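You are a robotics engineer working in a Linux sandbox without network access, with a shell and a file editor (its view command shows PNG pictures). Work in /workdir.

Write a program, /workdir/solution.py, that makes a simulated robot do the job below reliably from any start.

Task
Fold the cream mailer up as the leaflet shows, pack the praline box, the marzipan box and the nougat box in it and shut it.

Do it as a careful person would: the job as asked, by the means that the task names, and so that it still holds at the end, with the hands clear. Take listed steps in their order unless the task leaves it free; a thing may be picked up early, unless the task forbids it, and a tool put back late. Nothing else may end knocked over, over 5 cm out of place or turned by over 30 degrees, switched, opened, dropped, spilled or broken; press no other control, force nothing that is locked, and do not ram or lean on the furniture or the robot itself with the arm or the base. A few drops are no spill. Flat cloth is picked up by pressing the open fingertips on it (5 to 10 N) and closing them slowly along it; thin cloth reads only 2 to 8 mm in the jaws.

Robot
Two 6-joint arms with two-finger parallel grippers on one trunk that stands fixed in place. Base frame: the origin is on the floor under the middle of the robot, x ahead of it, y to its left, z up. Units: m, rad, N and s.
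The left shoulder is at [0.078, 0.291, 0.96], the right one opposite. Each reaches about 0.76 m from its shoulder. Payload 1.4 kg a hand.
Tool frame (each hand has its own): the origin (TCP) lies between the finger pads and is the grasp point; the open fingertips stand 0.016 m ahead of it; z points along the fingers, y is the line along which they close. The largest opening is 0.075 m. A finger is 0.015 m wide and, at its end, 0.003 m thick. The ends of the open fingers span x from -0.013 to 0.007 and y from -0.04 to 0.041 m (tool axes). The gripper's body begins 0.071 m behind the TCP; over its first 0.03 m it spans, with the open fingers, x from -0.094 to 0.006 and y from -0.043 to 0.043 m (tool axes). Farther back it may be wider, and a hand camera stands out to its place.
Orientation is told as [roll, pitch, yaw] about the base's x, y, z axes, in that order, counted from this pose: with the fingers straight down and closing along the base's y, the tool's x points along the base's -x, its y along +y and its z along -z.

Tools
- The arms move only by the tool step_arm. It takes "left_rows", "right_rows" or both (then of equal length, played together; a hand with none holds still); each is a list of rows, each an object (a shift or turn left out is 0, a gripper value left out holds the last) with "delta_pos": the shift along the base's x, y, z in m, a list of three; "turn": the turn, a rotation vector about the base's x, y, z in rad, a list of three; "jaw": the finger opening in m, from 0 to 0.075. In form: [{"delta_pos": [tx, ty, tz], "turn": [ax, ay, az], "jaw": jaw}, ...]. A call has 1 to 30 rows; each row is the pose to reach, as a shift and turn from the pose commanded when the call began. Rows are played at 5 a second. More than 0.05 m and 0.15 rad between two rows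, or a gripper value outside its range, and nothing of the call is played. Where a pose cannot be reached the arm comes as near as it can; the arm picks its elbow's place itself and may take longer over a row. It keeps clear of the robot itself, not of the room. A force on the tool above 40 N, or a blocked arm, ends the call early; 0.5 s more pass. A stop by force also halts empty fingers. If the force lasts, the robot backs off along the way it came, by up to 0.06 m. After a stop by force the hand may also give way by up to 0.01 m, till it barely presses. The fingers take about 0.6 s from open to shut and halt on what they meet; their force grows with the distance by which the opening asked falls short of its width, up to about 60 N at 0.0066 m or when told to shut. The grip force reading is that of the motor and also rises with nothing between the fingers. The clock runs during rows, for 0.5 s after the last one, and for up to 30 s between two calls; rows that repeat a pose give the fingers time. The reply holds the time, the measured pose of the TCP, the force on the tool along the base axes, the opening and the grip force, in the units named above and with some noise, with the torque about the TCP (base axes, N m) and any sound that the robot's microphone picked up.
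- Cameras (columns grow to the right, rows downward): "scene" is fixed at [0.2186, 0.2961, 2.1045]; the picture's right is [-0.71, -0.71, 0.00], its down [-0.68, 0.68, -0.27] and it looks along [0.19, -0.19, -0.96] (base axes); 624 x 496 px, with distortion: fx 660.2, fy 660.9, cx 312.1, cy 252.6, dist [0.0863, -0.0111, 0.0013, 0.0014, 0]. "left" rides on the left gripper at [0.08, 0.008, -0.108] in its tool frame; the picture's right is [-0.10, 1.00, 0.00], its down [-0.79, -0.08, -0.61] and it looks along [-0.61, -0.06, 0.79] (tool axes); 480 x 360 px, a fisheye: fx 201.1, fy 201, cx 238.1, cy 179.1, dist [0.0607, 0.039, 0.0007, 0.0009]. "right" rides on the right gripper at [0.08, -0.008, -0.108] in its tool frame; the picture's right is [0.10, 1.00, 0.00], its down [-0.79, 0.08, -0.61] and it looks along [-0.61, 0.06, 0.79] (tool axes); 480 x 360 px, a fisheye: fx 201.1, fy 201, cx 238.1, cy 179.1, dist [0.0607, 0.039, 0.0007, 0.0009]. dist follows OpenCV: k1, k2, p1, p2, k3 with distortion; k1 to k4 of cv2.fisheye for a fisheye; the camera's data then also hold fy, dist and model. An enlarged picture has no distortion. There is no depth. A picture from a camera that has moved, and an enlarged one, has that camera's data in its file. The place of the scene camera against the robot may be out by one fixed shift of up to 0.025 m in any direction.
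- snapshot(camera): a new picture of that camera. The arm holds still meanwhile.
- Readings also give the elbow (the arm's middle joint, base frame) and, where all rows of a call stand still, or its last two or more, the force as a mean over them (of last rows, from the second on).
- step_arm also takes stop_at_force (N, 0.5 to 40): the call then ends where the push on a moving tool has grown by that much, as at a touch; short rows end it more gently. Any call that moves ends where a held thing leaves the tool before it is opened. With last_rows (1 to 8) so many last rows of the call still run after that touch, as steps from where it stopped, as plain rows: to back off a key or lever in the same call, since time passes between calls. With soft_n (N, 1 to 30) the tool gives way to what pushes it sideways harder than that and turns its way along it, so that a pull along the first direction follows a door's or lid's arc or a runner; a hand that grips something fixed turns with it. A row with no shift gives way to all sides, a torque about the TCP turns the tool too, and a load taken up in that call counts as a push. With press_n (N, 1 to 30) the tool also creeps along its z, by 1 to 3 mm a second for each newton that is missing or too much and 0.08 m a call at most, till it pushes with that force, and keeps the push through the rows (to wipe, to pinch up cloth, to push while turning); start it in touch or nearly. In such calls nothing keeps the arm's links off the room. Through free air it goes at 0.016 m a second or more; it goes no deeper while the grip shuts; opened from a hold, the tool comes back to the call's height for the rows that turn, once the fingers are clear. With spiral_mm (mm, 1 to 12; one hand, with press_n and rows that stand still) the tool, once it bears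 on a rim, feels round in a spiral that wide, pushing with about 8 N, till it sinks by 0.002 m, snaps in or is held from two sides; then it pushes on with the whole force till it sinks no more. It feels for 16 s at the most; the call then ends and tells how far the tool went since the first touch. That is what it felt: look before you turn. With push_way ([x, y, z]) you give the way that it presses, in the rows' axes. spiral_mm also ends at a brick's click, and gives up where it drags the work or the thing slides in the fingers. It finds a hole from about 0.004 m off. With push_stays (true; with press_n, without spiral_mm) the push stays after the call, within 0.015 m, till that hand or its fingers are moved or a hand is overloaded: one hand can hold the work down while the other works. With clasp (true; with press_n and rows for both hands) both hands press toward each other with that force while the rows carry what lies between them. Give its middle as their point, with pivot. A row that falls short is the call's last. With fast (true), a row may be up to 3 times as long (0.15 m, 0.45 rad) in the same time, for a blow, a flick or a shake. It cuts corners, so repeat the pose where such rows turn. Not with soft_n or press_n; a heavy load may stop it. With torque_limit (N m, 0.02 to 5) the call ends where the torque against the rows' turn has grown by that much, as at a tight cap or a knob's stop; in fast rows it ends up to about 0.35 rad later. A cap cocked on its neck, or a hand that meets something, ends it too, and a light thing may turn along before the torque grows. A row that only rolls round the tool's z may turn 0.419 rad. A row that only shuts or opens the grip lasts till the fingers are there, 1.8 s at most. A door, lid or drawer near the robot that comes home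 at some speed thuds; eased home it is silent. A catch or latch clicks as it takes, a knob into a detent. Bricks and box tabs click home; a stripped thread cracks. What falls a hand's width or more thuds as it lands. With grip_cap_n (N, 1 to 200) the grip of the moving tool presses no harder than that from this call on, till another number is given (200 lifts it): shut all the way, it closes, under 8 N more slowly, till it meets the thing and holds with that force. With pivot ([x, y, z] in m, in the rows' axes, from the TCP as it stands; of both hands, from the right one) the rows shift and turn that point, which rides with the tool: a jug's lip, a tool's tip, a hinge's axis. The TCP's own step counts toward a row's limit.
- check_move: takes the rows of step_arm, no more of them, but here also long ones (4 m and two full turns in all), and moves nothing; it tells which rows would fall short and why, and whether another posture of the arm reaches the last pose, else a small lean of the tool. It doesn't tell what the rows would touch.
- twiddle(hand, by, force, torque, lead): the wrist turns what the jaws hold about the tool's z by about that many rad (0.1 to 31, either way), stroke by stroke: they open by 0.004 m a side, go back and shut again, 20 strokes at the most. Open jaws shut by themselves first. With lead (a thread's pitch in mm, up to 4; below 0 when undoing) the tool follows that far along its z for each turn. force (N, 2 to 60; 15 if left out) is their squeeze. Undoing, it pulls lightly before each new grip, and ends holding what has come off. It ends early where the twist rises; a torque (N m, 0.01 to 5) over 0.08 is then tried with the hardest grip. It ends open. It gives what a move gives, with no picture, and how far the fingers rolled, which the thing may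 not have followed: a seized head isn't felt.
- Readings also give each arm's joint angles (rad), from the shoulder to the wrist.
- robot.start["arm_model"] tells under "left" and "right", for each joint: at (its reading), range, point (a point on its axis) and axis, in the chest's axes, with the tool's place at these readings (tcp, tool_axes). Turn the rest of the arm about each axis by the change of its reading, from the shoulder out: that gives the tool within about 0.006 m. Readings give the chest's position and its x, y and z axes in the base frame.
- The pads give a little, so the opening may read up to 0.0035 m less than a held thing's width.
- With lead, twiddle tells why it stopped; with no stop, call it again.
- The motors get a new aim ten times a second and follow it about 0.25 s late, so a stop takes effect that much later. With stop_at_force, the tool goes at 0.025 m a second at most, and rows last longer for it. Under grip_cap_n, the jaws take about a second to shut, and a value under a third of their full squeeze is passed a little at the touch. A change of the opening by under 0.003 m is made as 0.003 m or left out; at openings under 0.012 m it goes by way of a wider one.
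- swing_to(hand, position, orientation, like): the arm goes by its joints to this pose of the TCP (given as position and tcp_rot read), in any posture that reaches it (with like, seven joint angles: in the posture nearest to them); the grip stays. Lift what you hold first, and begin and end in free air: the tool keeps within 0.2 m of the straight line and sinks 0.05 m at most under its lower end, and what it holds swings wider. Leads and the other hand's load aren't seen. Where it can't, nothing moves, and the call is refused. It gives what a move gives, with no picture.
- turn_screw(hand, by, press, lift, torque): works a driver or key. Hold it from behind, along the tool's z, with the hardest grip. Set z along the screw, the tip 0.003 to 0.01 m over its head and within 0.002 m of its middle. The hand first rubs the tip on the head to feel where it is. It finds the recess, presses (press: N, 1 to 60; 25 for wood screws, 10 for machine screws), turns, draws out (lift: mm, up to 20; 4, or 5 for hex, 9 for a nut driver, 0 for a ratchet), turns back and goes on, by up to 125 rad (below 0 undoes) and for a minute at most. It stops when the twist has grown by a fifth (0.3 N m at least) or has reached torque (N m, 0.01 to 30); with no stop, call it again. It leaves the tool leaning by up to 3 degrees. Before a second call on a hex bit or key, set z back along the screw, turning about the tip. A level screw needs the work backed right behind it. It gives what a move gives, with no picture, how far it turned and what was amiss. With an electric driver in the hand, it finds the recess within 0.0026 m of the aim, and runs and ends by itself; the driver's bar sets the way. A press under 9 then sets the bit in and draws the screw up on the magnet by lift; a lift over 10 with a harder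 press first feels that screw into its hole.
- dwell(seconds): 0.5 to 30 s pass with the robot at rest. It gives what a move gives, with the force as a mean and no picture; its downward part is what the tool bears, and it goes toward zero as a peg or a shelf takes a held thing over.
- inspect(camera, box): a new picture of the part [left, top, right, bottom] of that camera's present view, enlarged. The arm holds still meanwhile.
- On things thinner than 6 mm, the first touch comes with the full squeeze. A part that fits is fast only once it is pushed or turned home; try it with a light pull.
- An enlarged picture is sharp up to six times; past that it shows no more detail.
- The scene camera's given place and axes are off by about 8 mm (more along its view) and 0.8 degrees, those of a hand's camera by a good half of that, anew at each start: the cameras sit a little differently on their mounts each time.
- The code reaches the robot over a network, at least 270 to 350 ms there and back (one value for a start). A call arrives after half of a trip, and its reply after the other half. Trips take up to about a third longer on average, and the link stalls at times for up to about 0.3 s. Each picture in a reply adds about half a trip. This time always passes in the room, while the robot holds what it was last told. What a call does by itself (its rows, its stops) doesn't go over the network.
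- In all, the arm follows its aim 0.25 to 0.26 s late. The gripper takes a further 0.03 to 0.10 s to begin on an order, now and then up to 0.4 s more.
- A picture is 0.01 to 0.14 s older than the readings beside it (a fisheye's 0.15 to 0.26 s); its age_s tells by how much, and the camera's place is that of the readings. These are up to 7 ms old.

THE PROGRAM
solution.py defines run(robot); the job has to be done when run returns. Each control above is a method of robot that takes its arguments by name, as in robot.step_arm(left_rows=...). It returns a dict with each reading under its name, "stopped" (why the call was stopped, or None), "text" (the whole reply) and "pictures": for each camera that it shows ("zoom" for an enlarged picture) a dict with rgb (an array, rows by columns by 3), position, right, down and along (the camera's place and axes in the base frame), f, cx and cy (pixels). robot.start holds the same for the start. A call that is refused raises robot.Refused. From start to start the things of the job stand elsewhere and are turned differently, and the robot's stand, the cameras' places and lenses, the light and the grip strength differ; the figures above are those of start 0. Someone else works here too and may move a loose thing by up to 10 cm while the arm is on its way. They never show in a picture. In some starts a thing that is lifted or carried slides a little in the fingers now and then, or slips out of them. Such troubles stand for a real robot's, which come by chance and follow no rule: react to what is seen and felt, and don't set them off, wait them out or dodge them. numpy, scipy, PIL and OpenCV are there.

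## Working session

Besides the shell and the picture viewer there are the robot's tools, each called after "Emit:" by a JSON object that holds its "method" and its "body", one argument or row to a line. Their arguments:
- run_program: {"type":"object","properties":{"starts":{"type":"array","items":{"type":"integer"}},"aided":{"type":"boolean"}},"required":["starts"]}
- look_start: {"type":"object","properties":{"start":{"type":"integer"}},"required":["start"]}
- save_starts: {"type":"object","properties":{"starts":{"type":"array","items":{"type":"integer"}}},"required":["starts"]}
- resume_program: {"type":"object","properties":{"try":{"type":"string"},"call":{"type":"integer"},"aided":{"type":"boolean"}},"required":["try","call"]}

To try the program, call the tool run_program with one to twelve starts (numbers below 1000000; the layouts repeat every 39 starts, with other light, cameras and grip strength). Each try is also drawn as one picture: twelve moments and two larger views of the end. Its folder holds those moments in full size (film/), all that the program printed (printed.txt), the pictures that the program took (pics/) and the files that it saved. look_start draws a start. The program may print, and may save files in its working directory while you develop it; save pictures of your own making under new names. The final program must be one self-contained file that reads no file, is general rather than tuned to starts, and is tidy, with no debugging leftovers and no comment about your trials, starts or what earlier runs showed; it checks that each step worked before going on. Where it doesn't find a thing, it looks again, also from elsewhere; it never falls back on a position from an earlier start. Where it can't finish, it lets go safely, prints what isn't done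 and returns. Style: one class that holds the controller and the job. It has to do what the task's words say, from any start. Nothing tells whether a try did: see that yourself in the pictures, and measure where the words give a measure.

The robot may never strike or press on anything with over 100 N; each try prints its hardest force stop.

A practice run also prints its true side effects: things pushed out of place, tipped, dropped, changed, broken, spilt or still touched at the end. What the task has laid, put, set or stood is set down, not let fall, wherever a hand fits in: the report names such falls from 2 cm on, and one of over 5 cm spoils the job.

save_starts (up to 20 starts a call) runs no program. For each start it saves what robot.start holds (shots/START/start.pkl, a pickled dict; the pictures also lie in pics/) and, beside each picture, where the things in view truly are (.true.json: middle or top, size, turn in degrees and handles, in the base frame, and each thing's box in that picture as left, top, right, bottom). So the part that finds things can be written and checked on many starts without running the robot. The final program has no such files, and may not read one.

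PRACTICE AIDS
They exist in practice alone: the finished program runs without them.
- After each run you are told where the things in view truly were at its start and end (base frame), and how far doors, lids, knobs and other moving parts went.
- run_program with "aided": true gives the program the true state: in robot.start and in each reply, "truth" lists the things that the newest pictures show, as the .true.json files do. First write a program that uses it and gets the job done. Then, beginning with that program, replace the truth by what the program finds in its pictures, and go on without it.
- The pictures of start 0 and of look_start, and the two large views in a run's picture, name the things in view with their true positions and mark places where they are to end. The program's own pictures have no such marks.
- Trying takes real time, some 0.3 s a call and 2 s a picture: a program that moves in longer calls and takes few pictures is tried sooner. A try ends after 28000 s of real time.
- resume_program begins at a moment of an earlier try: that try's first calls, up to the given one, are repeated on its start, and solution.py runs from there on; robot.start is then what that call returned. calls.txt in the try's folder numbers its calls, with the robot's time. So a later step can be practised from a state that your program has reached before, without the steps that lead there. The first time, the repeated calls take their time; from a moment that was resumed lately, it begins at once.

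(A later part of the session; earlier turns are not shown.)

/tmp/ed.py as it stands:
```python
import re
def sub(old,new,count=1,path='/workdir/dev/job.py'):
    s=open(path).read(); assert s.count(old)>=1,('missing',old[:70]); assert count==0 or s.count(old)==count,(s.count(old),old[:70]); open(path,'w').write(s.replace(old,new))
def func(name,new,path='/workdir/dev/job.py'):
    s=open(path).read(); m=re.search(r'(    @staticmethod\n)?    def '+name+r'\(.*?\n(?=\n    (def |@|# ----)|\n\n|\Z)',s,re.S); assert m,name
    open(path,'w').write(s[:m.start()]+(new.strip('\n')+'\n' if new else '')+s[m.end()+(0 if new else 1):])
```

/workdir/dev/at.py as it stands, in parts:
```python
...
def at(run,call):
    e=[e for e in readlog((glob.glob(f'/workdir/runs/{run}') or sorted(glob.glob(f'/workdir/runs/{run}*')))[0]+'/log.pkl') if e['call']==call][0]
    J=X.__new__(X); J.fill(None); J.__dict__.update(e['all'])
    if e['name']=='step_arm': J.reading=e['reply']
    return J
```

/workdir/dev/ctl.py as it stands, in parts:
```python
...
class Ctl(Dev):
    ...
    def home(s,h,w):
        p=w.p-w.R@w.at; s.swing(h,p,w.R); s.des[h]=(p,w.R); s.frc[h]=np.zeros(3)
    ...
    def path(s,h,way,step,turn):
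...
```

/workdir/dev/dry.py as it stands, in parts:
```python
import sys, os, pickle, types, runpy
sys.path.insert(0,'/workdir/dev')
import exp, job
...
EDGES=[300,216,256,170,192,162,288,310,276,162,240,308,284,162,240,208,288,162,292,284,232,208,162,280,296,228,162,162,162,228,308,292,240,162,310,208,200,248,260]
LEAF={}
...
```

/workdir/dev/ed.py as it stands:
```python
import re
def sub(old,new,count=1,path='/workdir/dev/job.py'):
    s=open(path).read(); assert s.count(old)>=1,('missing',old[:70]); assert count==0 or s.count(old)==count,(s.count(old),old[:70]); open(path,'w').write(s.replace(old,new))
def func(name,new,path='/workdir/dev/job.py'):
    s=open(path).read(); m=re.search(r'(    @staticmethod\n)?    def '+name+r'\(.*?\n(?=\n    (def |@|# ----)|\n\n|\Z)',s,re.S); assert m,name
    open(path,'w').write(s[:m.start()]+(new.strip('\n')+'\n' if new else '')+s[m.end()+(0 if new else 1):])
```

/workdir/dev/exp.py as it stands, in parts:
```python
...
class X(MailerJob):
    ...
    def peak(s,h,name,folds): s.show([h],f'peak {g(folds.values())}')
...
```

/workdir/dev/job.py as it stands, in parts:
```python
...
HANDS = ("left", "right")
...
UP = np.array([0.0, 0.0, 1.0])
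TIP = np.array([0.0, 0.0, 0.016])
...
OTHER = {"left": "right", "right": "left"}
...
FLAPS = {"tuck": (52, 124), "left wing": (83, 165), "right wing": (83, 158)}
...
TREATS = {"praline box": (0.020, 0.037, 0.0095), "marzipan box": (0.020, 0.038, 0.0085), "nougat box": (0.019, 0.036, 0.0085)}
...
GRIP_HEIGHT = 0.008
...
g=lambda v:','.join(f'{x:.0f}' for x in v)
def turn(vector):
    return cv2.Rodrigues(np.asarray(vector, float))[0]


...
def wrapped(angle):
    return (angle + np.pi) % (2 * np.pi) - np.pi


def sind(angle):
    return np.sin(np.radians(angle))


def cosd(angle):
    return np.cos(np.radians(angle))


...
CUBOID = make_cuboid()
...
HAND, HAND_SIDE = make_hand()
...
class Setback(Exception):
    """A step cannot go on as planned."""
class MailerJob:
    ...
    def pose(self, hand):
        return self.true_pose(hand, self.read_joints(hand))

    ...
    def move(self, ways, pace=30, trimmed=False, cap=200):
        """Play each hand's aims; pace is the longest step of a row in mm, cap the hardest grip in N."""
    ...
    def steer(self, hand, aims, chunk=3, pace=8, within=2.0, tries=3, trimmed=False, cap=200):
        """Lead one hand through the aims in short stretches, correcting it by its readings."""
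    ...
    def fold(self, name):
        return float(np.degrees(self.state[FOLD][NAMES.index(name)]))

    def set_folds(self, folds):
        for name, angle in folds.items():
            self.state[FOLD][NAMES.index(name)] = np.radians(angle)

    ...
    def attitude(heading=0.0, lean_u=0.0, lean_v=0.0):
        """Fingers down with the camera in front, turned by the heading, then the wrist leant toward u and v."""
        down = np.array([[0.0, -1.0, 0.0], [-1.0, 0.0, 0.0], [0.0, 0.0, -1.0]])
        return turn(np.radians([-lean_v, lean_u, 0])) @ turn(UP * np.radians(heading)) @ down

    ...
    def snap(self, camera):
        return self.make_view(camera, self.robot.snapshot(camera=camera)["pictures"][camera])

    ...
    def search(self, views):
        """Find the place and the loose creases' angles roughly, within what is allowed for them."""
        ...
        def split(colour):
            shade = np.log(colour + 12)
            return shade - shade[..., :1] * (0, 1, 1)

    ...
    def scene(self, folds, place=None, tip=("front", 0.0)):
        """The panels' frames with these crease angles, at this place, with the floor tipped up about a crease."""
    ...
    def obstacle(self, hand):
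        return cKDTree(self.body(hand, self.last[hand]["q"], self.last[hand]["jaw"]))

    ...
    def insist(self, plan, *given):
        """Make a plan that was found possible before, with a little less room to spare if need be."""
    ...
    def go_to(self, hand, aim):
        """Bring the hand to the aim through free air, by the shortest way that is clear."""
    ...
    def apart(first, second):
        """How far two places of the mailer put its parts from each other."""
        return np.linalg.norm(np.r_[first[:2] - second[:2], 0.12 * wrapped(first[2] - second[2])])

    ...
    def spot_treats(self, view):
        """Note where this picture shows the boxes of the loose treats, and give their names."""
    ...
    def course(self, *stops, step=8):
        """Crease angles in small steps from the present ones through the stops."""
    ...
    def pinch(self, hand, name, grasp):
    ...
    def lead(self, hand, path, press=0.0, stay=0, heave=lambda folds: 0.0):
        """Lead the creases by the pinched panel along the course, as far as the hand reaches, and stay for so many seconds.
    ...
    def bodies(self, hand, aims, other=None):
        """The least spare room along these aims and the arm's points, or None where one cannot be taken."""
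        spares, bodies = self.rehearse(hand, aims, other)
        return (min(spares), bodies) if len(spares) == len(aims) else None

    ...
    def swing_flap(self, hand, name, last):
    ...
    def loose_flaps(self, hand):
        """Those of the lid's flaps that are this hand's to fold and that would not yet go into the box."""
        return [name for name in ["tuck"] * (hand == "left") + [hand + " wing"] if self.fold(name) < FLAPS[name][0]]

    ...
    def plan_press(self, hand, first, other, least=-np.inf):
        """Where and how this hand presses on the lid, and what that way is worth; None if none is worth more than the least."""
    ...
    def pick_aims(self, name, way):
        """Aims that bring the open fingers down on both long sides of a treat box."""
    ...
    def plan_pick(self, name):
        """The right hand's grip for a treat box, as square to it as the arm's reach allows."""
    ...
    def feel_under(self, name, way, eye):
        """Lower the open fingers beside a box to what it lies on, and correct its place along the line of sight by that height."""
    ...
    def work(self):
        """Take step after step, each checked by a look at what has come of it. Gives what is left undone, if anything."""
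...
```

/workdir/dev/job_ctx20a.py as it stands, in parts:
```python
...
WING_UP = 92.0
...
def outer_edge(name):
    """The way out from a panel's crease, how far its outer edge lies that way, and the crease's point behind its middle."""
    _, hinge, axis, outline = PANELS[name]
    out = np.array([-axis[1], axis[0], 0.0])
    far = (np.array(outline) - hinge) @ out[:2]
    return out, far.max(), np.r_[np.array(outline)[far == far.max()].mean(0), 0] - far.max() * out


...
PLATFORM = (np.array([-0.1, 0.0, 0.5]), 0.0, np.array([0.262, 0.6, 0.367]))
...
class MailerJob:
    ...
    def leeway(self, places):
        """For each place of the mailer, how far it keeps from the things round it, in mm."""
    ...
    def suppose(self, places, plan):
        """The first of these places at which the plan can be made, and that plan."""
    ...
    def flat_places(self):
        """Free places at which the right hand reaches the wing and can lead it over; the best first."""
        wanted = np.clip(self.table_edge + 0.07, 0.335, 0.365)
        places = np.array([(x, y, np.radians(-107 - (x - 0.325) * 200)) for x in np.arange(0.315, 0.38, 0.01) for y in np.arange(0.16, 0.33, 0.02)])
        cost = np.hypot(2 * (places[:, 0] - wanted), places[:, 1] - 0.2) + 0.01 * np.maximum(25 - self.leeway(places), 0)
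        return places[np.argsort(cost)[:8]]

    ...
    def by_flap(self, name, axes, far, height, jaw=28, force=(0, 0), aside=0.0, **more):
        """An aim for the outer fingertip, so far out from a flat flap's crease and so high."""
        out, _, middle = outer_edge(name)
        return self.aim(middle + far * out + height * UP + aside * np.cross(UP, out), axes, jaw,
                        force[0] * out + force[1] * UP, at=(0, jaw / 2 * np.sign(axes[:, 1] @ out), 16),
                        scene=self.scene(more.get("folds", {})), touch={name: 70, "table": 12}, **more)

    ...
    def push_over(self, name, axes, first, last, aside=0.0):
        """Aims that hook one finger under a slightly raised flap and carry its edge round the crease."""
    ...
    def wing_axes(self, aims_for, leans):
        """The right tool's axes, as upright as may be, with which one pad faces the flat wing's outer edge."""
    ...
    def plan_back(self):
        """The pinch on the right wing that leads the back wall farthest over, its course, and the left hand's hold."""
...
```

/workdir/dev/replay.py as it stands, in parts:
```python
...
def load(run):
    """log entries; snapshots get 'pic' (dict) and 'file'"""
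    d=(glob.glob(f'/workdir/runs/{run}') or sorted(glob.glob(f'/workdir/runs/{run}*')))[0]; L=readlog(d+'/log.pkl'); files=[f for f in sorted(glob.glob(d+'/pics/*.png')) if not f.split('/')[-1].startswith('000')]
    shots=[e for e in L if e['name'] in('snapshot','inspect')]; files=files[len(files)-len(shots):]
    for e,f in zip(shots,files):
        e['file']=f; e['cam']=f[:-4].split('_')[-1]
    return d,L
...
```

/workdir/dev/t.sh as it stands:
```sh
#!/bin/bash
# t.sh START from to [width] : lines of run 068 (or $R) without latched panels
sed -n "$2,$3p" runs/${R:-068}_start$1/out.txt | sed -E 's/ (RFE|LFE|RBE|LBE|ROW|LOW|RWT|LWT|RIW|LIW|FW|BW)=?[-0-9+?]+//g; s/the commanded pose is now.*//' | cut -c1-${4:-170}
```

```bash
cd /workdir && export OMP_NUM_THREADS=1; cat >> /tmp/e1.py <<'E'
sub('''        self.steer(hand, work, chunk=2 if name == "tuck" else 4, trimmed=True)
        self.peak(hand, name, work[-1]['folds'])
        self.move({hand: leave,''','''        done = self.steer(hand, work, chunk=2 if work[0]["folds"].keys() & {"tuck", "back"} else 4, trimmed=True, astray=8)
        self.peak(hand, name, (work[:1] + done)[-1]['folds'])
        leave = leave((work[:1] + done)[-1]["folds"][name])
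        self.move({hand: leave,''')
sub('''        return [name for name in ["tuck"] * (hand == "left") + [hand + " wing"] if self.fold(name) < FLAPS[name][0]]''',
'''        return [name for name in ["tuck"] * (hand == "left") + [hand + " wing"] if self.fold(name) < FLAPS[name][0] - 3 * self.tries[name]]''')
sub('''        self.pinch(other, held, grasp)
        self.lead(other, self.course({"lid": lid}), 4)
        for name in self.loose_flaps(hand):
            self.swing_flap(hand, name, FLAPS[name][1] + 6 * (self.fold(name) > 45))
''','''        flaps = self.loose_flaps(hand)
        self.pinch(other, held, grasp)
        self.lead(other, self.course({"lid": lid}), 4)
        for name in flaps:
            self.tries[name] += self.fold(name) > FLAPS[name][0] - 12
            self.swing_flap(hand, name, FLAPS[name][1] + 7 * self.tries[name])
''')
sub('''        self.set_folds({"lid": 90 - max(0, np.degrees((place + axes @ TIP - home[-1]["point"])[2] / 0.06))})
''','''        self.felt = min(90, 88 - np.degrees((place + axes @ TIP - home[-1]["point"])[2] / 0.06))
        self.set_folds({"lid": self.felt})
''')
sub('''self.tries, self.stumbles, self.stood, self.daring = Counter(), 0, 0.0, 0.0''','''self.tries, self.stumbles, self.stood, self.felt, self.daring = Counter(), 0, 0.0, 0.0, 0.0''')
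sub('''if self.fold("lid") < 86 else None''','''if min(self.fold("lid"), self.felt + self.tries["pressing the lid shut"]) < 87 else None''')
sub('''        ways = [(*self.plan_press(hand, self.fold("lid"), self.obstacle(OTHER[hand])), hand) for hand in HANDS]
        _, press, hand = max(ways, key=lambda way: way[0])
        if not press:
            raise Setback("the hands cannot get at the lid")
''','''        first = min(self.fold("lid"), 84)
        ways = [(hand, press) for hand in HANDS if (press := self.plan_press(hand, first, self.obstacle(OTHER[hand]))[1])]
        if not ways:
            raise Setback("the hands cannot get at the lid")
        hand, press = ways[(self.tries["pressing the lid shut"] - 1) % len(ways)]
''')
sub('''SLOT = {"praline box": (-42, 0), "marzipan box": (2, 6), "nougat box": (44, 6)}''','''SLOT = {"praline box": (-41, 0), "marzipan box": (3, 6), "nougat box": (45, 5)}''')
func('pick_aims','''    def pick_aims(self, name, way):
        """Aims that bring the open fingers down on both long sides of a treat box, in the middle of any narrow gap beside it."""
        (centre, yaw, half), (twist, pitch, roll, shift) = self.blocks[name], way
        frame, others = turn(UP * (yaw + np.radians(twist))), [other for other in TREATS if other in self.blocks and other != name]
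        axes, point = frame @ self.attitude(0, roll, -pitch), centre + frame @ (0, shift / 1000, GRIP_HEIGHT - half[2])
        edges = [middle + CUBOID[0] * size @ turn(UP * angle).T for middle, angle, size in map(self.blocks.get, others)]
        u, v, _ = ((np.reshape(edges, (-1, 3)) - point) @ frame).T
        reach = half[0] * abs(cosd(twist)) + 0.015 * abs(sind(twist))
        left, right = (np.clip(((s * u)[(s * u > 0) & (np.abs(v) < 0.028)].min(initial=1) - reach - 0.0025) / 2, 0.001, 0.0095) for s in (-1, 1))
        point, jaw = point + frame[:, 0] * (right - left) / 2, min(2 * reach + left + right, 0.075)
        return [dict(point=point + 0.7 * back * (UP - 0.5 * axes[:, 2]), axes=axes, at=TIP, jaw=jaw, scene=self.scene({}), spare=min(left, right),
                     touch=dict.fromkeys(others, 40) | {name: 50, "board": 14}) for back in (0.085, 0.03, 0)]
''')
func('plan_pick','''    def plan_pick(self, name):
        """The right hand's grip for a treat box, as square to it as the arm's reach and the other boxes allow."""
        def cost(way):
            return abs(wrapped(np.radians(2 * way[0]))) * 3.6 + abs(way[1] - 27) / 7 + abs(way[2]) / 4 + abs(way[3]) / 6

        twists, best = [flip + twist for flip in (0, 180) for twist in (0, 12, -12, 24, -24, 36, -36)], (np.inf, None)
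        for way in sorted(product(twists, (27, 20, 34, 41), (0, 8, -8, 16, -16, 24, -24), (0, 12, -12)), key=cost):
            if cost(way) < best[0] and (way[1] < 40 or way[3] > 0):
                aims = self.pick_aims(name, way)
                total = cost(way) + 1500 * max(0, 0.005 - aims[0]["spare"])
                if total < best[0] and self.bodies("right", aims[::-1]):
                    best = (total, way)
        if best[1] is None:
            raise Setback(f"the hand cannot take the {name}")
        return best[1]
''')
sub('''        self.go_to("right", self.pick_aims(name, way)[0])
        view = self.snap("right")
        if name not in self.spot_treats(view) or self.apart(*(np.r_[box[0][:2], box[1]] for box in (before, self.blocks[name]))) > 0.035:
            raise Setback(f"the {name} is not where it was")
        self.feel_under(name, way, view["place"])
''','''        self.go_to("right", self.pick_aims(name, way)[0])
        self.check_treat(name, 0.03)
        self.steer("right", self.pick_aims(name, way)[1:2], within=1.5)
        self.feel_under(name, way, self.check_treat(name, 0.012))
''')
sub('''        way, before = self.insist(self.plan_pick, name), self.blocks[name]
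''','''        way = self.insist(self.plan_pick, name)
''')
sub('''    def note_packed(self, name):''','''    def check_treat(self, name, within):
        """See from where the hand is that a treat's box still lies about where it did. Gives the camera's place."""
        before, view = self.blocks[name], self.snap("right")
        if name not in self.spot_treats(view, 0.36) or self.apart(*(np.r_[box[0][:2], box[1]] for box in (before, self.blocks[name]))) > within:
            raise Setback(f"the {name} is not where it was")
        print('moved', g(1000 * (self.blocks[name][0] - before[0])))
        return view["place"]

    def note_packed(self, name):''')
sub('''    def spot_treats(self, view):''','''    def spot_treats(self, view, least=0.48):''')
sub('''found.get(name, (0.48,))[0]''','''found.get(name, (least,))[0]''')
func('feel_under','''    def feel_under(self, name, way, eye):
        """Lower the open fingers beside a box to what it lies on, and correct its place along the line of sight by that height."""
        (_, near, on), (centre, yaw, half) = self.pick_aims(name, way), self.blocks[name]
        lowest = ((HAND + on["jaw"] * HAND_SIDE) @ on["axes"][2]).min()
        self.steer("right", [near, dict(near, point=near["point"] - 0.006 * UP)], 1, within=1.5, tries=1, trimmed=True)
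        for depth, most in ((0.004, 0.015), (0.013, 0.011), (0.024, 0.011)):
            down = dict(on, point=on["point"] - depth * UP)
            self.move({"right": [down, dict(down, rows=2)]}, 6, True)
            lower = self.pose("right")[0][2] + lowest + 0.001 - (centre[2] - half[2])
            self.peak("right", "", {"lower": 1000 * lower})
            if lower > most:
                raise Setback(f"the fingers have come down on the {name}")
            if depth > GRIP_HEIGHT and lower > -0.002 and self.tries[f"packing the {name}"] % 2:
                break
        self.blocks[name] = (centre + (centre - eye) * min(lower, 0.003) / (centre - eye)[2], yaw, half)
''')
sub('''            self.move({"right": [dict(aim, jaw=0.0, rows=3) for aim in way_in[3:]]}, 8, True)
''','''            self.steer("right", [dict(aim, jaw=0.0, rows=3) for aim in way_in[3:]], 1, within=2.5, tries=2, trimmed=True)
''')
E
python3 /tmp/e1.py && sed -n '/def fit_treat/,/def search_blank/p' dev/job.py
```

```text
    def fit_treat(self, view, name, centre, yaw):
        """Refine a treat box's place and turn by its edges and its colour. Gives how clear the edges are, the place and the turn."""
        half, colour = np.array(TREATS[name]), self.treat_evidence(view, name)
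        top = np.array(list(product(np.linspace(-0.8, 0.8, 4), np.linspace(-0.85, 0.85, 7), [1]))) * half
        for spread, step, count, turns in ((2, 0.004, 6, np.arange(-90, 90, 7.5)), (1, 0.0015, 3, np.arange(-6, 7, 2)), (0, 0.0005, 3, np.arange(-2, 2.1, 0.5))):
            maps = np.array([cv2.GaussianBlur(cv2.dilate(edges, np.ones((spread + 1 | 1,) * 2)), (0, 0), 0.4 + 0.4 * spread) for edges in view["outlines"]])
            places, found = centre + step * np.array(list(product(range(-count, count + 1), range(-count, count + 1), [0]))), []
            for angle in yaw + np.radians(turns):
                points, along, *faces = (part @ turn(UP * angle).T for part in (CUBOID[0] * half, *CUBOID[1:]))
                weight = np.choose(sum(((view["place"] - centre - points) * face).sum(1) > 0 for face in faces), (0, 1, 0.2))
                points, along, weight = points[weight > 0], along[weight > 0], weight[weight > 0]
                tangent, pixels = project(view, centre + points + 0.001 * along) - project(view, centre + points), project(view, places[:, None] + points)
                ways = np.round(np.arctan2(tangent[:, 0], -tangent[:, 1]) * 10 / np.pi).astype(int) % 10
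                edges = np.array([sample(maps[way], pixels[:, ways == way]) @ weight[ways == way] for way in set(ways)]).sum(0)
                edges /= np.maximum(self.pixel_values(view["free"], pixels) @ weight, 0.75 * weight.sum())
                tint = self.pixel_values(colour, project(view, places[:, None] + top @ turn(UP * angle).T)).mean(1)
                best = np.argmax(edges + 0.15 * tint)
                found.append((edges[best] + 0.15 * tint[best], edges[best], places[best], angle))
            _, edges, centre, yaw = max(found, key=lambda fit: fit[0])
        return edges, centre, yaw

    @staticmethod
    def which_treat(view, centre, yaw, expected):
        """The treat whose box lies here, by its colour against what is round it, or None. In doubt it is the expected one."""
        hull = cv2.convexHull(np.int32(project(view, centre + CUBOID[0] * TREATS["nougat box"] @ turn(UP * yaw).T)))
        patch, shade = cv2.fillConvexPoly(np.zeros_like(view["free"]), hull, 1), np.log(view["smooth"] + 12)
        inside = shade[cv2.erode(patch, np.ones((3, 3))) * view["free"] > 0]
        around = shade[(cv2.dilate(patch, np.ones((17, 17))) - cv2.dilate(patch, np.ones((5, 5)))) * view["free"] > 0]
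        if min(len(inside), len(around)) < 50:
            return None
        green = np.percentile(inside[:, 1] - inside[:, 0], 70) - np.median(around[:, 1] - around[:, 0])
        light = np.percentile(inside[:, 0], 40) - np.median(around[:, 0])
        fits = {"nougat box": green > 0.1, "praline box": green < 0.05 and light < 0, "marzipan box": green < 0.05 and light > -0.25}
        return next((name for name in (expected, *fits) if fits[name]), None)

    def search_blank(self, view, near=None):
```

```bash
cd /workdir && export OMP_NUM_THREADS=1; cat > /tmp/e2.py <<'E'
import sys; sys.path.insert(0,'/workdir/dev')
from ed import *
sub('''        self.steer("right", [near, dict(near, point=near["point"] - 0.006 * UP)], 1, within=1.5, tries=1, trimmed=True)
''','''        self.steer("right", [near], within=1.5, tries=1, trimmed=True)
''')
sub('''        self.check_treat(name, 0.03)
        self.steer("right", self.pick_aims(name, way)[1:2], within=1.5)
        self.feel_under(name, way, self.check_treat(name, 0.012))
''','''        eye = self.check_treat(name, 0.03)
        self.steer("right", self.pick_aims(name, way)[1:2], within=1.5)
        self.feel_under(name, way, self.check_treat(name, 0.012) if self.tries[f"packing the {name}"] < 4 else eye)
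''')
E
python3 /tmp/e2.py; sed -n '/def survey/,/def take_bearings/p' dev/job.py; sed -n 1,200p dev/dry.py | grep -n "def \|blocks" | head -40; python3 - <<'E'
import pickle,numpy as np
L=pickle.load(open('/workdir/dev/layouts.pkl','rb'))
print(type(L), (L[2] if not isinstance(L,dict) else L[2]).keys() if hasattr(L[2],'keys') else L[2])
E
```

```text
    def survey(self):
        """Find the blank, learn each arm's errors from pictures of it, and find what stands round it."""
        for hand in HANDS:
            self.anchor(hand)
        self.travel({hand: [self.lookout(0.3, -0.4 * SIGN[hand], 0)] for hand in HANDS})
        for hand in HANDS:
            self.calibrate(hand)
        self.take_bearings(self.snap("left"))
        views = []
        for spot in ((0.31, 0.3, -4), (0.4, 0.17, 35)):
            self.travel({"left": [self.lookout(*spot)]})
            views.append(self.snap("left"))
        self.table_edge = self.find_table_edge(views)
        leaflet = self.find_leaflet(views[-1])
        if leaflet:
            self.blocks["leaflet"] = leaflet
        self.park("left")
        for name in TREATS:
            if name not in self.blocks and not self.find_treat(name):
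                raise Setback(f"the {name} is nowhere to be seen")
        frame = turn(UP * self.blocks["marzipan box"][1])
        spots = np.array([self.blocks[name][0] for name in TREATS]) @ frame
        self.blocks["board"] = (frame @ np.r_[(spots.min(0) + spots.max(0))[:2] / 2, TABLE + BOARD / 2], self.blocks["marzipan box"][1],
                                np.r_[np.ptp(spots, axis=0)[:2] / 2 + (0.043, 0.07), BOARD / 2])

    @staticmethod
    def lookout(x, y, lean):
        return dict(point=np.array([x, y, TABLE + 0.25]), axes=turn(np.radians([0, -lean, 0])) @ DOWNWARD, jaw=0.075, swing=True)

    def overview(self):
        """Roughly where the flat blank lies, by the scene camera or else by the left hand's."""
        found = []
        for spot in [None] + LOOKOUTS:
            if spot:
                self.travel({"left": [self.lookout(*spot)], "right": [self.lookout(0.3, -0.4, 0)]})
            found += [self.search_blank(self.snap(camera)) for camera in (("scene", "left") if spot else ("scene",))]
            score, place = max(found, key=lambda result: result[0])
            print('blank', round(score, 2), g(place * [1000, 1000, 57.3]), end=' ')
            if score > 0.3 - 0.03 * len(found):
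                return place
        raise Setback("the mailer is nowhere to be seen")

    def calibrate(self, hand):
        """Picture the flat blank from several postures of the arm, until it has lain still meanwhile and the pictures fit."""
        for _ in range(4):
            self.state[PLACE] = before = self.overview()
            views = []
            for way in SURVEY_WAYS:
                if self.get_to(hand, self.vantage(hand, self.world(np.array([0, 50, 0])) - (0.02, 0.04 * SIGN[hand], 0), *way)):
                    views.append(self.snap(hand))
            self.park(hand)
            views.insert(0, self.snap(hand))
            if self.apart(before, self.overview()) < 0.02:
                print(hand, len(views), 'seat', round(self.seat_camera(hand, views), 2), end=' ')
                self.loosen(50, 20)
                for _ in range(2):
                    views = [view for view in views if not self.take_bearings(view)]
                print()
                if len(views) < 3:
                    return
        raise Setback(f"the {hand} hand's pictures do not fit the blank")

    def take_bearings(self, view):
7:def cloud(w):
17:def panel_cloud(k):
20:def body(J,h,row):
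24:def draw(J,title=''):
33:    def __init__(s,start): s.start=start; s.clock=0
34:    def reply(s):
40:    def step_arm(s,**kw):
48:    def swing_to(s,**kw): return s.reply()
49:    def dwell(s,seconds): s.clock+=seconds; return s.reply()
52:def install(start,check=True):
55:    def new(s,robot,resume=None):
58:            s.state[PLACE]=*m['centre'][:2],np.radians(m['yaw']); s.T=dict(L); true_blocks(s,L); s.table_edge=EDGES[start%39]/1000
59:            s.blocks['leaflet']=(np.array([LEAF.get(start%39,EDGES[start%39]+450)/1000+.1,m['centre'][1]-.03,.72]),0.,np.array([.1,.2,.3]))
61:    def snap(s,c): F.clock+=.6; return dict(hand=c,place=np.zeros(3))
65:    def checked(s,ways,pace=30,trimmed=False,cap=200):
67:        def note(k,d,i):
92:    def locate(s,views,thorough=False,least=0):
94:    X.locate=locate; X.spot_treats=lambda s,v:list(s.blocks); X.feel_under=lambda s,n,w,e:s.steer('right',s.pick_aims(n,w)[1:]); X.gripping=lambda s,h:h in s.held or bool(s.carried); X.check_grip=lambda s,n:None; X.survey=lambda s:([s.anchor(h) for h in HANDS],s.look())
95:    X.look_inside=lambda s,n:(s.packed.add(n),s.blocks.pop(n,None))
97:    def rolled(s,*a): roll(s,*a); s.clicks=2
100:def verbose():
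102:    def suppose(s,places,plan):
103:        def p():
109:def state(start,n):
<class 'dict'> dict_keys(['cream mailer', 'praline box', 'cream mailer inside', 'marzipan box', 'nougat box', 'cream mailer left front ear', 'cream mailer front wall', 'cream mailer left outer wall', 'cream mailer left wall top', 'cream mailer left inner wall', 'cream mailer left back ear', 'cream mailer right front ear', 'cream mailer back wall', 'cream mailer right outer wall', 'cream mailer right wall top', 'cream mailer right back ear'])
```

```bash
cd /workdir && export OMP_NUM_THREADS=1; sed -i 's/X.locate=locate; X.spot_treats=lambda s,v:list(s.blocks);/X.locate=locate; X.spot_treats=lambda s,v,*a:list(s.blocks);/' dev/dry.py; grep -n "^EDGES\|^LEAF" dev/dry.py; python3 - <<'E'
import pickle,numpy as np,sys
sys.path.insert(0,'/workdir/dev')
from dry import EDGES, LEAF
L=pickle.load(open('/workdir/dev/layouts.pkl','rb'))
for s in range(39):
    t=L[s]; m=t['cream mailer']; z=t['marzipan box']; a=np.radians(z['yaw']); R=np.array([[np.cos(a),-np.sin(a)],[np.sin(a),np.cos(a)]])
    c=np.array(z['centre'][:2])+np.array([[120,70],[120,-70],[-120,70],[-120,-70]])@R.T/1000; c=c[np.argsort(-c[:,1])[:2]]*1000
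    if c[0,1]>-90: print(s,'edge',EDGES[s],'leaf',LEAF.get(s),'M',np.round(np.array(m['centre'][:2])*1000),round(m['yaw']),'board',np.round(np.array(z['centre'][:2])*1000),round(z['yaw']),'corners',c.round().tolist())
E
R=069 dev/t.sh 3 1 45 210
```

```text
50:EDGES=[300,216,256,170,192,162,288,310,276,162,240,308,284,162,240,208,288,162,292,284,232,208,162,280,296,228,162,162,162,228,308,292,240,162,310,208,200,248,260]
51:LEAF={}
0 edge 300 leaf None M [488. 235.] -97 board [ 532. -196.] 34 corners [[592.0, -71.0], [671.0, -187.0]]
2 edge 256 leaf None M [453. 248.] -25 board [422. -95.] -41 corners [[377.0, 37.0], [286.0, -69.0]]
3 edge 170 leaf None M [276. 195.] -80 board [ 313. -181.] 131 corners [[287.0, -45.0], [181.0, -136.0]]
12 edge 284 leaf None M [421. 167.] -84 board [ 607. -161.] -102 corners [[563.0, -29.0], [700.0, -58.0]]
14 edge 240 leaf None M [388. 213.] -70 board [ 410. -149.] -150 corners [[479.0, -28.0], [271.0, -148.0]]
15 edge 208 leaf None M [381. 242.] -18 board [ 476. -100.] -138 corners [[518.0, 32.0], [612.0, -72.0]]
20 edge 232 leaf None M [410. 233.] -14 board [ 448. -173.] 113 corners [[466.0, -35.0], [337.0, -90.0]]
22 edge 162 leaf None M [361. 277.] -42 board [ 430. -107.] -90 corners [[360.0, 13.0], [500.0, 13.0]]
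24 edge 296 leaf None M [495. 314.] 42 board [ 492. -174.] -143 corners [[546.0, -46.0], [630.0, -158.0]]
27 edge 162 leaf None M [398. 166.] -59 board [ 468. -169.] -6 corners [[356.0, -87.0], [595.0, -112.0]]
28 edge 162 leaf None M [397. 241.] -155 board [ 372. -138.] -177 corners [[488.0, -62.0], [249.0, -74.0]]
29 edge 228 leaf None M [382. 129.] -100 board [ 564. -129.] 164 corners [[468.0, -29.0], [699.0, -95.0]]
31 edge 292 leaf None M [488. 106.] -31 board [ 483. -191.] 130 corners [[459.0, -54.0], [352.0, -144.0]]
38 edge 260 leaf None M [401. 219.] -77 board [ 475. -146.] -122 corners [[479.0, -7.0], [598.0, -81.0]]
blank 0.09 280,195,-76 blank 0.34 280,200,-80 blank 0.12 745,85,4 blank 0.34 280,205,-80 left 6 seat 1.0 0.50/0.93 0.63/0.94 0.51/0.99 0.34/0.96 0.31/0.76 0.36/0.96 
blank 0.08 120,-340,-100 blank 0.42 275,195,-80 blank 0.09 740,90,0 blank 0.4 275,195,-80 right 6 seat 1.0 0.37/0.88 0.54/0.88 0.46/0.89 0.33/0.94 0.23/0.60 0.30/0.85 
0.39/0.84 pra>pra 0.54 mar>mar 0.41 pra>pra 0.64 mar>mar 0.67 nou>nou 0.75 #58 lr fit91 276,195,-80 e1,2,1
== #58 120s raising the wing
#67 lr fit93 336,314,-109 e1,1,1
#76 rl fit93 335,298,-110 e1,2,1
wing [ 30.3 -32.   89.7] [ 28.7 -60.5  74.3] hold [-50. 181.   4.] 10.00000000000005
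#80 r fit99 335,298,-110 e2,-1,1
#82 peak  218s r=123,181,37 e=8,-1,-9 r=2 F=0.2,-0.5,2.7 w=28   | 335,298,-110 RLW=22
#85 r fit92 335,298,-110 e1,-0,1 RLW22-1
#87 peak 92 231s r=79,182,45 e=2,1,1 r=0 F=-2.4,0.4,-0.9 w=32   | 335,298,-110 RLW=93
#93 lr fit92 335,298,-110 e1,2,1 RLW48-4
== #93 247s raising the back wall
back 156.9090909090909 [113. 196.   0.] [-1.  0.  0.] [ -0. -42.   4.]
#97 r fit84 335,298,-110 e-1,-0,1 RLW48-5
#101 peak 157,-57,-14,-61,-61 284s r=113,-8,120 e=1,2,15 r=4 F=-6.7,-0.7,-11.4 w=2   | 333,299,-110 RLW=-14 L=-34
#102 peak 15 288s r=113,-8,119 e=1,1,14 r=4 F=-7.0,-0.6,-11.5 w=2   | 333,299,-110 RLW=-14 L=-35
#103 peak 20 292s r=112,-10,118 e=1,0,12 r=4 F=-6.9,-0.4,-11.9 w=2   | 333,299,-110 RLW=-14 L=-38
#104 peak 25 296s r=113,-10,116 e=1,-0,11 r=4 F=-7.2,-0.4,-12.1 w=2   | 333,299,-110 RLW=-14 L=-40
#105 peak 30 302s r=113,-11,115 e=1,-1,10 r=3 F=-6.8,-0.2,-12.0 w=2   | 333,299,-110 RLW=-14 L=-42
#106 peak 157,-57,-14,-61,-61 330s r=112,-11,115 e=0,-1,10 r=4 F=-6.2,-0.2,-11.9 w=2   | 333,300,-110 RLW=-14 L=-41
#112 l fit78 402,241,-100 e2,1,1 L-18-9
crease [ 420.  240. -102.] 67.5 [-65. -82.   4.] [-20.4 -34.   91.8]
#116 peak 68 375s r=116,-112,191 e=-0,1,-10 r=2 F=6.3,-4.2,4.0 w=2   | 372,238,-105 tilt54 RLW=-4 L=-18
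#123 lr fit85 405,239,-99 e-0,4,1 L-20-3
== #123 397s raising the front wall
front [0.4 0.9 0. ] 76 118 hold [ 64. -22.   4.] [ 38.9 -16.9  90.6]
   stumble stopped in row 19 (right hand): the arm was blocked (hand on something
   stumble stopped in row 3 (right hand): the arm was blocked (hand on something 
   stumble stopped in row 3 (right hand): the arm was blocked (hand on something 
Setback in raising the front wall: stopped in row 3 (right hand): the arm was blocked (hand on something outside); 
#144 rl fit83 408,243,-99 e1,3,0 L-20-2
== #144 437s raising the front wall
front [0.3 1.  0. ] 76 118 hold [ 64. -22.   4.] [ 54.2 -16.4  82.4]
   stumble stopped in row 19 (right hand): the arm was blocked (hand on something
   stumble stopped in row 3 (right hand): the arm was blocked (hand on something 
   stumble stopped in row 3 (right hand): the arm was blocked (hand on something 
Setback in raising the front wall: stopped in row 3 (right hand): the arm was blocked (hand on something outside); 
#165 rl fit82 408,244,-100 e2,4,1 L-20-1
== #165 476s raising the front wall
front [0.3 1.  0. ] 76 118 hold [ 64. -22.   4.] [ 54.2 -16.4  82.4]
#169 l fit76 409,246,-100 e2,1,1 L-20+1
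#171 peak 76 499s l=-32,-75,49 e=-2,-7,-1 r=2 F=0.3,3.9,-0.7 w=32  ['stops so far: 8'] | 410,245,-100 L=-20?
#176 peak  518s l=-31,-33,42 e=-1,0,2 r=1 F=0.1,-0.7,-6.5 w=2  ['stops so far: 8'] | 412,245,-100 L=-20
   sweep front 20.7 62 -> 67 14.6
```

```bash
cd /workdir && export OMP_NUM_THREADS=1; cat dev/at.py; cat > /tmp/b1.py <<'E'
import sys; sys.path.insert(0,'/workdir/dev')
from at import *
J=at('069_start3',58)
for k,v in J.blocks.items(): print(k,g(v[0]*1000),round(np.degrees(v[1])),g(v[2]*1000))
print(J.table_edge)
P=J.flat_places()
for p,l in zip(P,J.leeway(P)):
    try: J.suppose([p],J.plan_wing); r='ok'
    except Setback as e: r=str(e.__context__)
    print(g(p*[1000,1000,57.3]),round(l),r)
P=np.array([(0.335,y,np.radians(a)) for a in (-109,-100) for y in (0.2,0.22,0.24,0.26,0.28,0.3)]); print(J.leeway(P))
E
python3 /tmp/b1.py
```

```text
import sys; sys.path.insert(0,'/workdir/dev')
from exp import *
def at(run,call):
    e=[e for e in readlog((glob.glob(f'/workdir/runs/{run}') or sorted(glob.glob(f'/workdir/runs/{run}*')))[0]+'/log.pkl') if e['call']==call][0]
    J=X.__new__(X); J.fill(None); J.__dict__.update(e['all'])
    if e['name']=='step_arm': J.reading=e['reply']
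    return J
platform -100,0,500 0 262,600,367
leaflet 716,146,720 -16 100,218,300
praline box 366,-239,739 132 20,37,10
marzipan box 315,-180,738 130 20,38,8
nougat box 262,-122,738 132 19,36,8
board 314,-180,725 130 121,73,5
0.2800000000000002
335,300,-109 26 ok
325,260,-107 22 None
325,240,-107 21 None
325,280,-107 22 None
335,320,-109 30 None
335,280,-109 21 None
325,300,-107 22 ok
325,220,-107 15 None
[-1.2  4.4  9.9 15.4 20.9 26.4 -2.4  3.1  8.6 14.1 19.6 25.1]
```

```bash
cd /workdir && export OMP_NUM_THREADS=1; for r in 069 068; do for d in runs/${r}_start*; do n=$(grep -n "^back " $d/out.txt | head -1 | cut -d: -f1); [ -z "$n" ] && continue; echo -n "${d#runs/} "; sed -n "${n},$((n+12))p" $d/out.txt | python3 -c "
import sys,re
L=sys.stdin.read().split('\n'); o=re.sub(r'\s+',' ',L[0])[:70]
pk=[l for l in L if re.search(r'peak 1\d\d,',l)]
if pk: o+=' | '+' '.join(re.findall(r'e=\S+',pk[-1]))+' '+re.search(r'\| (\S+)',pk[-1]).group(1)+' '+' '.join(re.findall(r'BW=\S+',pk[-1]))
nx=[l for l in L if ' fit' in l and 'BW' in l]
if nx: o+=' -> '+re.search(r'BW\S+',nx[0]).group(0)
print(o)"; done; done; sed -n '/def find_table_edge/,/def treat_evidence/p' dev/job.py
```

```text
069_start0 back 162.0 [114.5 159. 0. ] [-0.9 -0.4 0. ] [ 0. -34. 4.] | e=-2,-8,4 369,194,-111 BW=158 -> BW86+1
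069_start12 back 162.0 [113.6 171.3 0. ] [-1. -0.3 0. ] [-30. -34. 4.] | e=-2,-7,5 365,195,-112 BW=157 -> BW86+1
069_start15 back 162.0 [113.6 171.3 0. ] [-1. -0.3 0. ] [ -0. -34. 4.] | e=-2,-8,4 347,237,-110 BW=158 -> BW87+1
069_start19 back 162.0 [114.5 159. 0. ] [-0.9 -0.4 0. ] [-30. -34. 4.] | e=-2,-6,5 361,209,-114 BW=158 -> BW89+1
069_start28 back 162.0 [114.5 159. 0. ] [-0.9 -0.4 0. ] [-30. -34. 4.] | e=1,-6,4 329,196,-112 BW=158 -> BW87+0
069_start3 back 156.9090909090909 [113. 196. 0.] [-1. 0. 0.] [ -0. -42. 4.] | e=0,-1,10 333,300,-110 BW=144 -> BW78+6
069_start33 back 162.0 [114.5 159. 0. ] [-0.9 -0.4 0. ] [ 0. -42. 4.] | e=-1,-7,3 334,197,-109 BW=158 -> BW87+0
069_start37 back 162.0 [114.5 159. 0. ] [-0.9 -0.4 0. ] [-30. -34. 4.] | e=-0,-4,3 333,206,-109 BW=158 -> BW87+1
069_start5 back 162.0 [114.5 159. 0. ] [-0.9 -0.4 0. ] [-60. -42. 4.] | e=-3,-6,6 346,220,-118 BW=159 -> BW86+1
069_start7 back 162.0 [114.5 159. 0. ] [-0.9 -0.4 0. ] [-30. -34. 4.] | e=-0,-5,3 365,198,-112 BW=159 -> BW88+0
069_start9 back 162.0 [113.6 171.3 0. ] [-1. -0.3 0. ] [ -0. -34. 4.] | e=-2,-7,6 326,286,-108 BW=158 -> BW84+1
068_start0 back 162.0 [114.5 159. 0. ] [-0.9 -0.4 0. ] [ -0. -34. 4.] | e=-1,-6,4 370,198,-111 BW=158 -> BW88+0
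068_start12 back 162.0 [113.6 171.3 0. ] [-1. -0.3 0. ] [-30. -34. 4.] | e=-3,-5,15 368,201,-111 BW=148 -> BW81+6
068_start15 back 162.0 [113.1 184.8 0. ] [-1. -0.3 0. ] [ -0. -34. 4.] | e=-2,-5,14 349,239,-110 BW=147 -> BW81+6
068_start19 back 162.0 [114.5 159. 0. ] [-0.9 -0.4 0. ] [ -0. -34. 4.] | e=-3,-5,7 351,208,-110 BW=157 -> BW86+1
068_start24 back 162.0 [113.1 184.8 0. ] [-1. -0.3 0. ] [ -0. -34. 4.] | e=-2,-2,14 364,195,-112 BW=147 -> BW81+4
068_start28 back 162.0 [114.2 172.8 0. ] [-0.9 -0.4 0. ] [-30. -34. 4.] | e=-2,-6,6 329,201,-112 BW=157 -> BW86+1
068_start33 back 162.0 [113.1 184.8 0. ] [-1. -0.3 0. ] [ -0. -42. 4.] | e=0,-2,12 342,192,-106 BW=147 -> BW81+5
068_start37 back 162.0 [114.5 159. 0. ] [-0.9 -0.4 0. ] [-30. -34. 4.] | e=-0,-4,5 333,204,-110 BW=156 -> BW86+1
068_start5 back 162.0 [114.5 159. 0. ] [-0.9 -0.4 0. ] [ 0. -34. 4.] | e=-2,-4,5 343,200,-116 BW=159 -> BW87+1
068_start7 back 162.0 [114.5 159. 0. ] [-0.9 -0.4 0. ] [-30. -34. 4.] | e=-1,-4,5 369,196,-115 BW=158 -> BW88+0
068_start9 back 162.0 [109.4 196.6 0. ] [-1. -0.1 0. ] [ 0. -42. 4.] | e=-1,-4,18 318,293,-109 BW=144 -> BW76+11
    def find_table_edge(self, views):
        """Where the table begins: ahead of that line the wood's grain runs across, and no joints of the floor show."""
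        rough, count = 0, 0
        for view in views:
            colour, seen, points = self.top_view(view, TABLE, 0.004)
            shade = np.log(colour[..., 0] + 12)
            seen = cv2.erode(np.uint8(seen & self.off_blank(points) & (np.abs(points[..., 1] - 0.3) < 0.26)), np.ones((7, 3)))[2:]
            rough, count = rough + ((np.abs(shade[2:] - shade[:-2]) > 0.08) * seen).sum(0), count + seen.sum(0)
        share, xs = rough / (count + 10.0), points[0, :, 0]
        steps = [np.minimum(share[k - 6:k], 0.3).mean() - share[k:k + 8].mean() if 0.12 < x < 0.4 else 0 for k, x in enumerate(xs)]
        return max(xs[np.argmax(steps)] * (max(steps) > 0.08), PLATFORM[0][0] + PLATFORM[2][0])

    def find_leaflet(self, view):
        """A block round the leaflet, whose foot is the near side of the largest pale patch beyond the blank, or None."""
        _, seen, points = self.top_view(view, TABLE, 0.004)
        tints = sample(self.tints(view), project(view, points))
        pale = seen & (tints[..., 2] > 0.4) & (tints[..., 0] > -0.3) & self.off_blank(points)
        pale &= (points[..., 0] > self.table_edge + 0.3) & (points[..., 1] > -0.2)
        _, labels, stats, _ = cv2.connectedComponentsWithStats(cv2.morphologyEx(np.uint8(pale), cv2.MORPH_OPEN, np.ones((3, 3))))
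        areas = stats[1:, cv2.CC_STAT_AREA]
        if areas.max(initial=0) < 300:
            return None
        patch, feet = points[np.isin(labels, 1 + np.flatnonzero(areas >= areas.max() / 3))], []
        for yaw in np.radians(np.arange(-40, 41)):
            turned = patch @ turn(UP * yaw)
            feet.append((yaw, turned[turned[:, 0] < np.percentile(turned[:, 0], 0.5) + 0.012]))
        yaw, foot = max(feet, key=lambda foot: len(foot[1]))
        low, high = foot.min(0), foot.max(0)
        return turn(UP * yaw) @ (low[0] + 0.1, (low[1] + high[1]) / 2, TABLE), yaw, np.array([0.1, (high[1] - low[1]) / 2 + 0.02, 0.3])

    def treat_evidence(self, view, name):
```

```bash
cd /workdir && export OMP_NUM_THREADS=1; cat > /tmp/b2.py <<'E'
import sys; sys.path.insert(0,'/workdir/dev')
from at import *
J=at('069_start3',93); J.blocks={'platform':PLATFORM}
name='right wing'; t=time.time()
def back():
    gr,path,hold=J.plan_back(); return f"{gr[0][1]*1000:.0f}/{path[-1]['back']:.0f}"
def lift():
    J.set_folds({name:0})
    J.wing_axes(lambda axes: [J.by_flap(name, axes, outer_edge(name)[1] + 9, 2), J.by_flap(name, axes, 36, 42)], (-14, -19, -6))
    J.wing_axes(lambda axes: sum(J.push_over(name, axes, 20, WING_UP), [])[::2], (-14, -20, -26, -32, -38, -6))
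    return 'L'
for y in map(float,sys.argv[1:]):
  for x in (0.305,0.32,0.335,0.35,0.365):
    o=f'y{y} x{x}:'
    for a in (-100,-107,-114,-121,-128):
        r=''
        for f in (lift,back):
            try: r+=J.suppose([np.array([x,y,np.radians(a)])],f)[1]
            except Setback: r+='-'
        o+=f' {r:9}'
    print(o,flush=True)
print(time.time()-t)
E
(python3 /tmp/b2.py 0.2 0.28 > /tmp/o1.txt &  python3 /tmp/b2.py 0.25 0.31 > /tmp/o2.txt; wait); cat /tmp/o1.txt /tmp/o2.txt
```

```text
y0.2 x0.305: L171/162  L159/162  L159/162  L141/162  L-       
y0.2 x0.32: L171/162  L159/162  L159/162  L159/162  L-       
y0.2 x0.335: L184/159  L159/162  L159/162  L159/162  L141/162 
y0.2 x0.35: L-        L159/162  L159/162  L159/162  L159/162 
y0.2 x0.365: L-        L171/162  L159/162  L159/162  L159/162 
y0.28 x0.305: L184/159  L159/162  L159/162  L141/162  L-       
y0.28 x0.32: L-        L171/162  L159/162  L159/162  L-       
y0.28 x0.335: --        L171/162  L159/162  L159/162  L141/162 
y0.28 x0.35: --        L184/159  L159/162  L159/162  L159/162 
y0.28 x0.365: --        -196/157  L159/162  L159/162  L159/162 
144.8858573436737
y0.25 x0.305: L197/162  L159/162  L159/162  L141/162  L-       
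y0.25 x0.32: L184/159  L159/162  L159/162  L159/162  L-       
y0.25 x0.335: L-        L171/162  L159/162  L159/162  L141/162 
y0.25 x0.35: L-        L171/162  L159/162  L159/162  L159/162 
y0.25 x0.365: --        L184/159  L159/162  L159/162  L159/162 
y0.31 x0.305: -196/157  L171/162  L159/162  L141/162  L-       
y0.31 x0.32: --        L171/162  L159/162  L159/162  L-       
y0.31 x0.335: --        -184/159  L159/162  L159/162  L141/162 
y0.31 x0.35: --        -196/157  L159/162  L159/162  L159/162 
y0.31 x0.365: --        --        -171/162  L159/162  L159/162 
133.50838017463684
```

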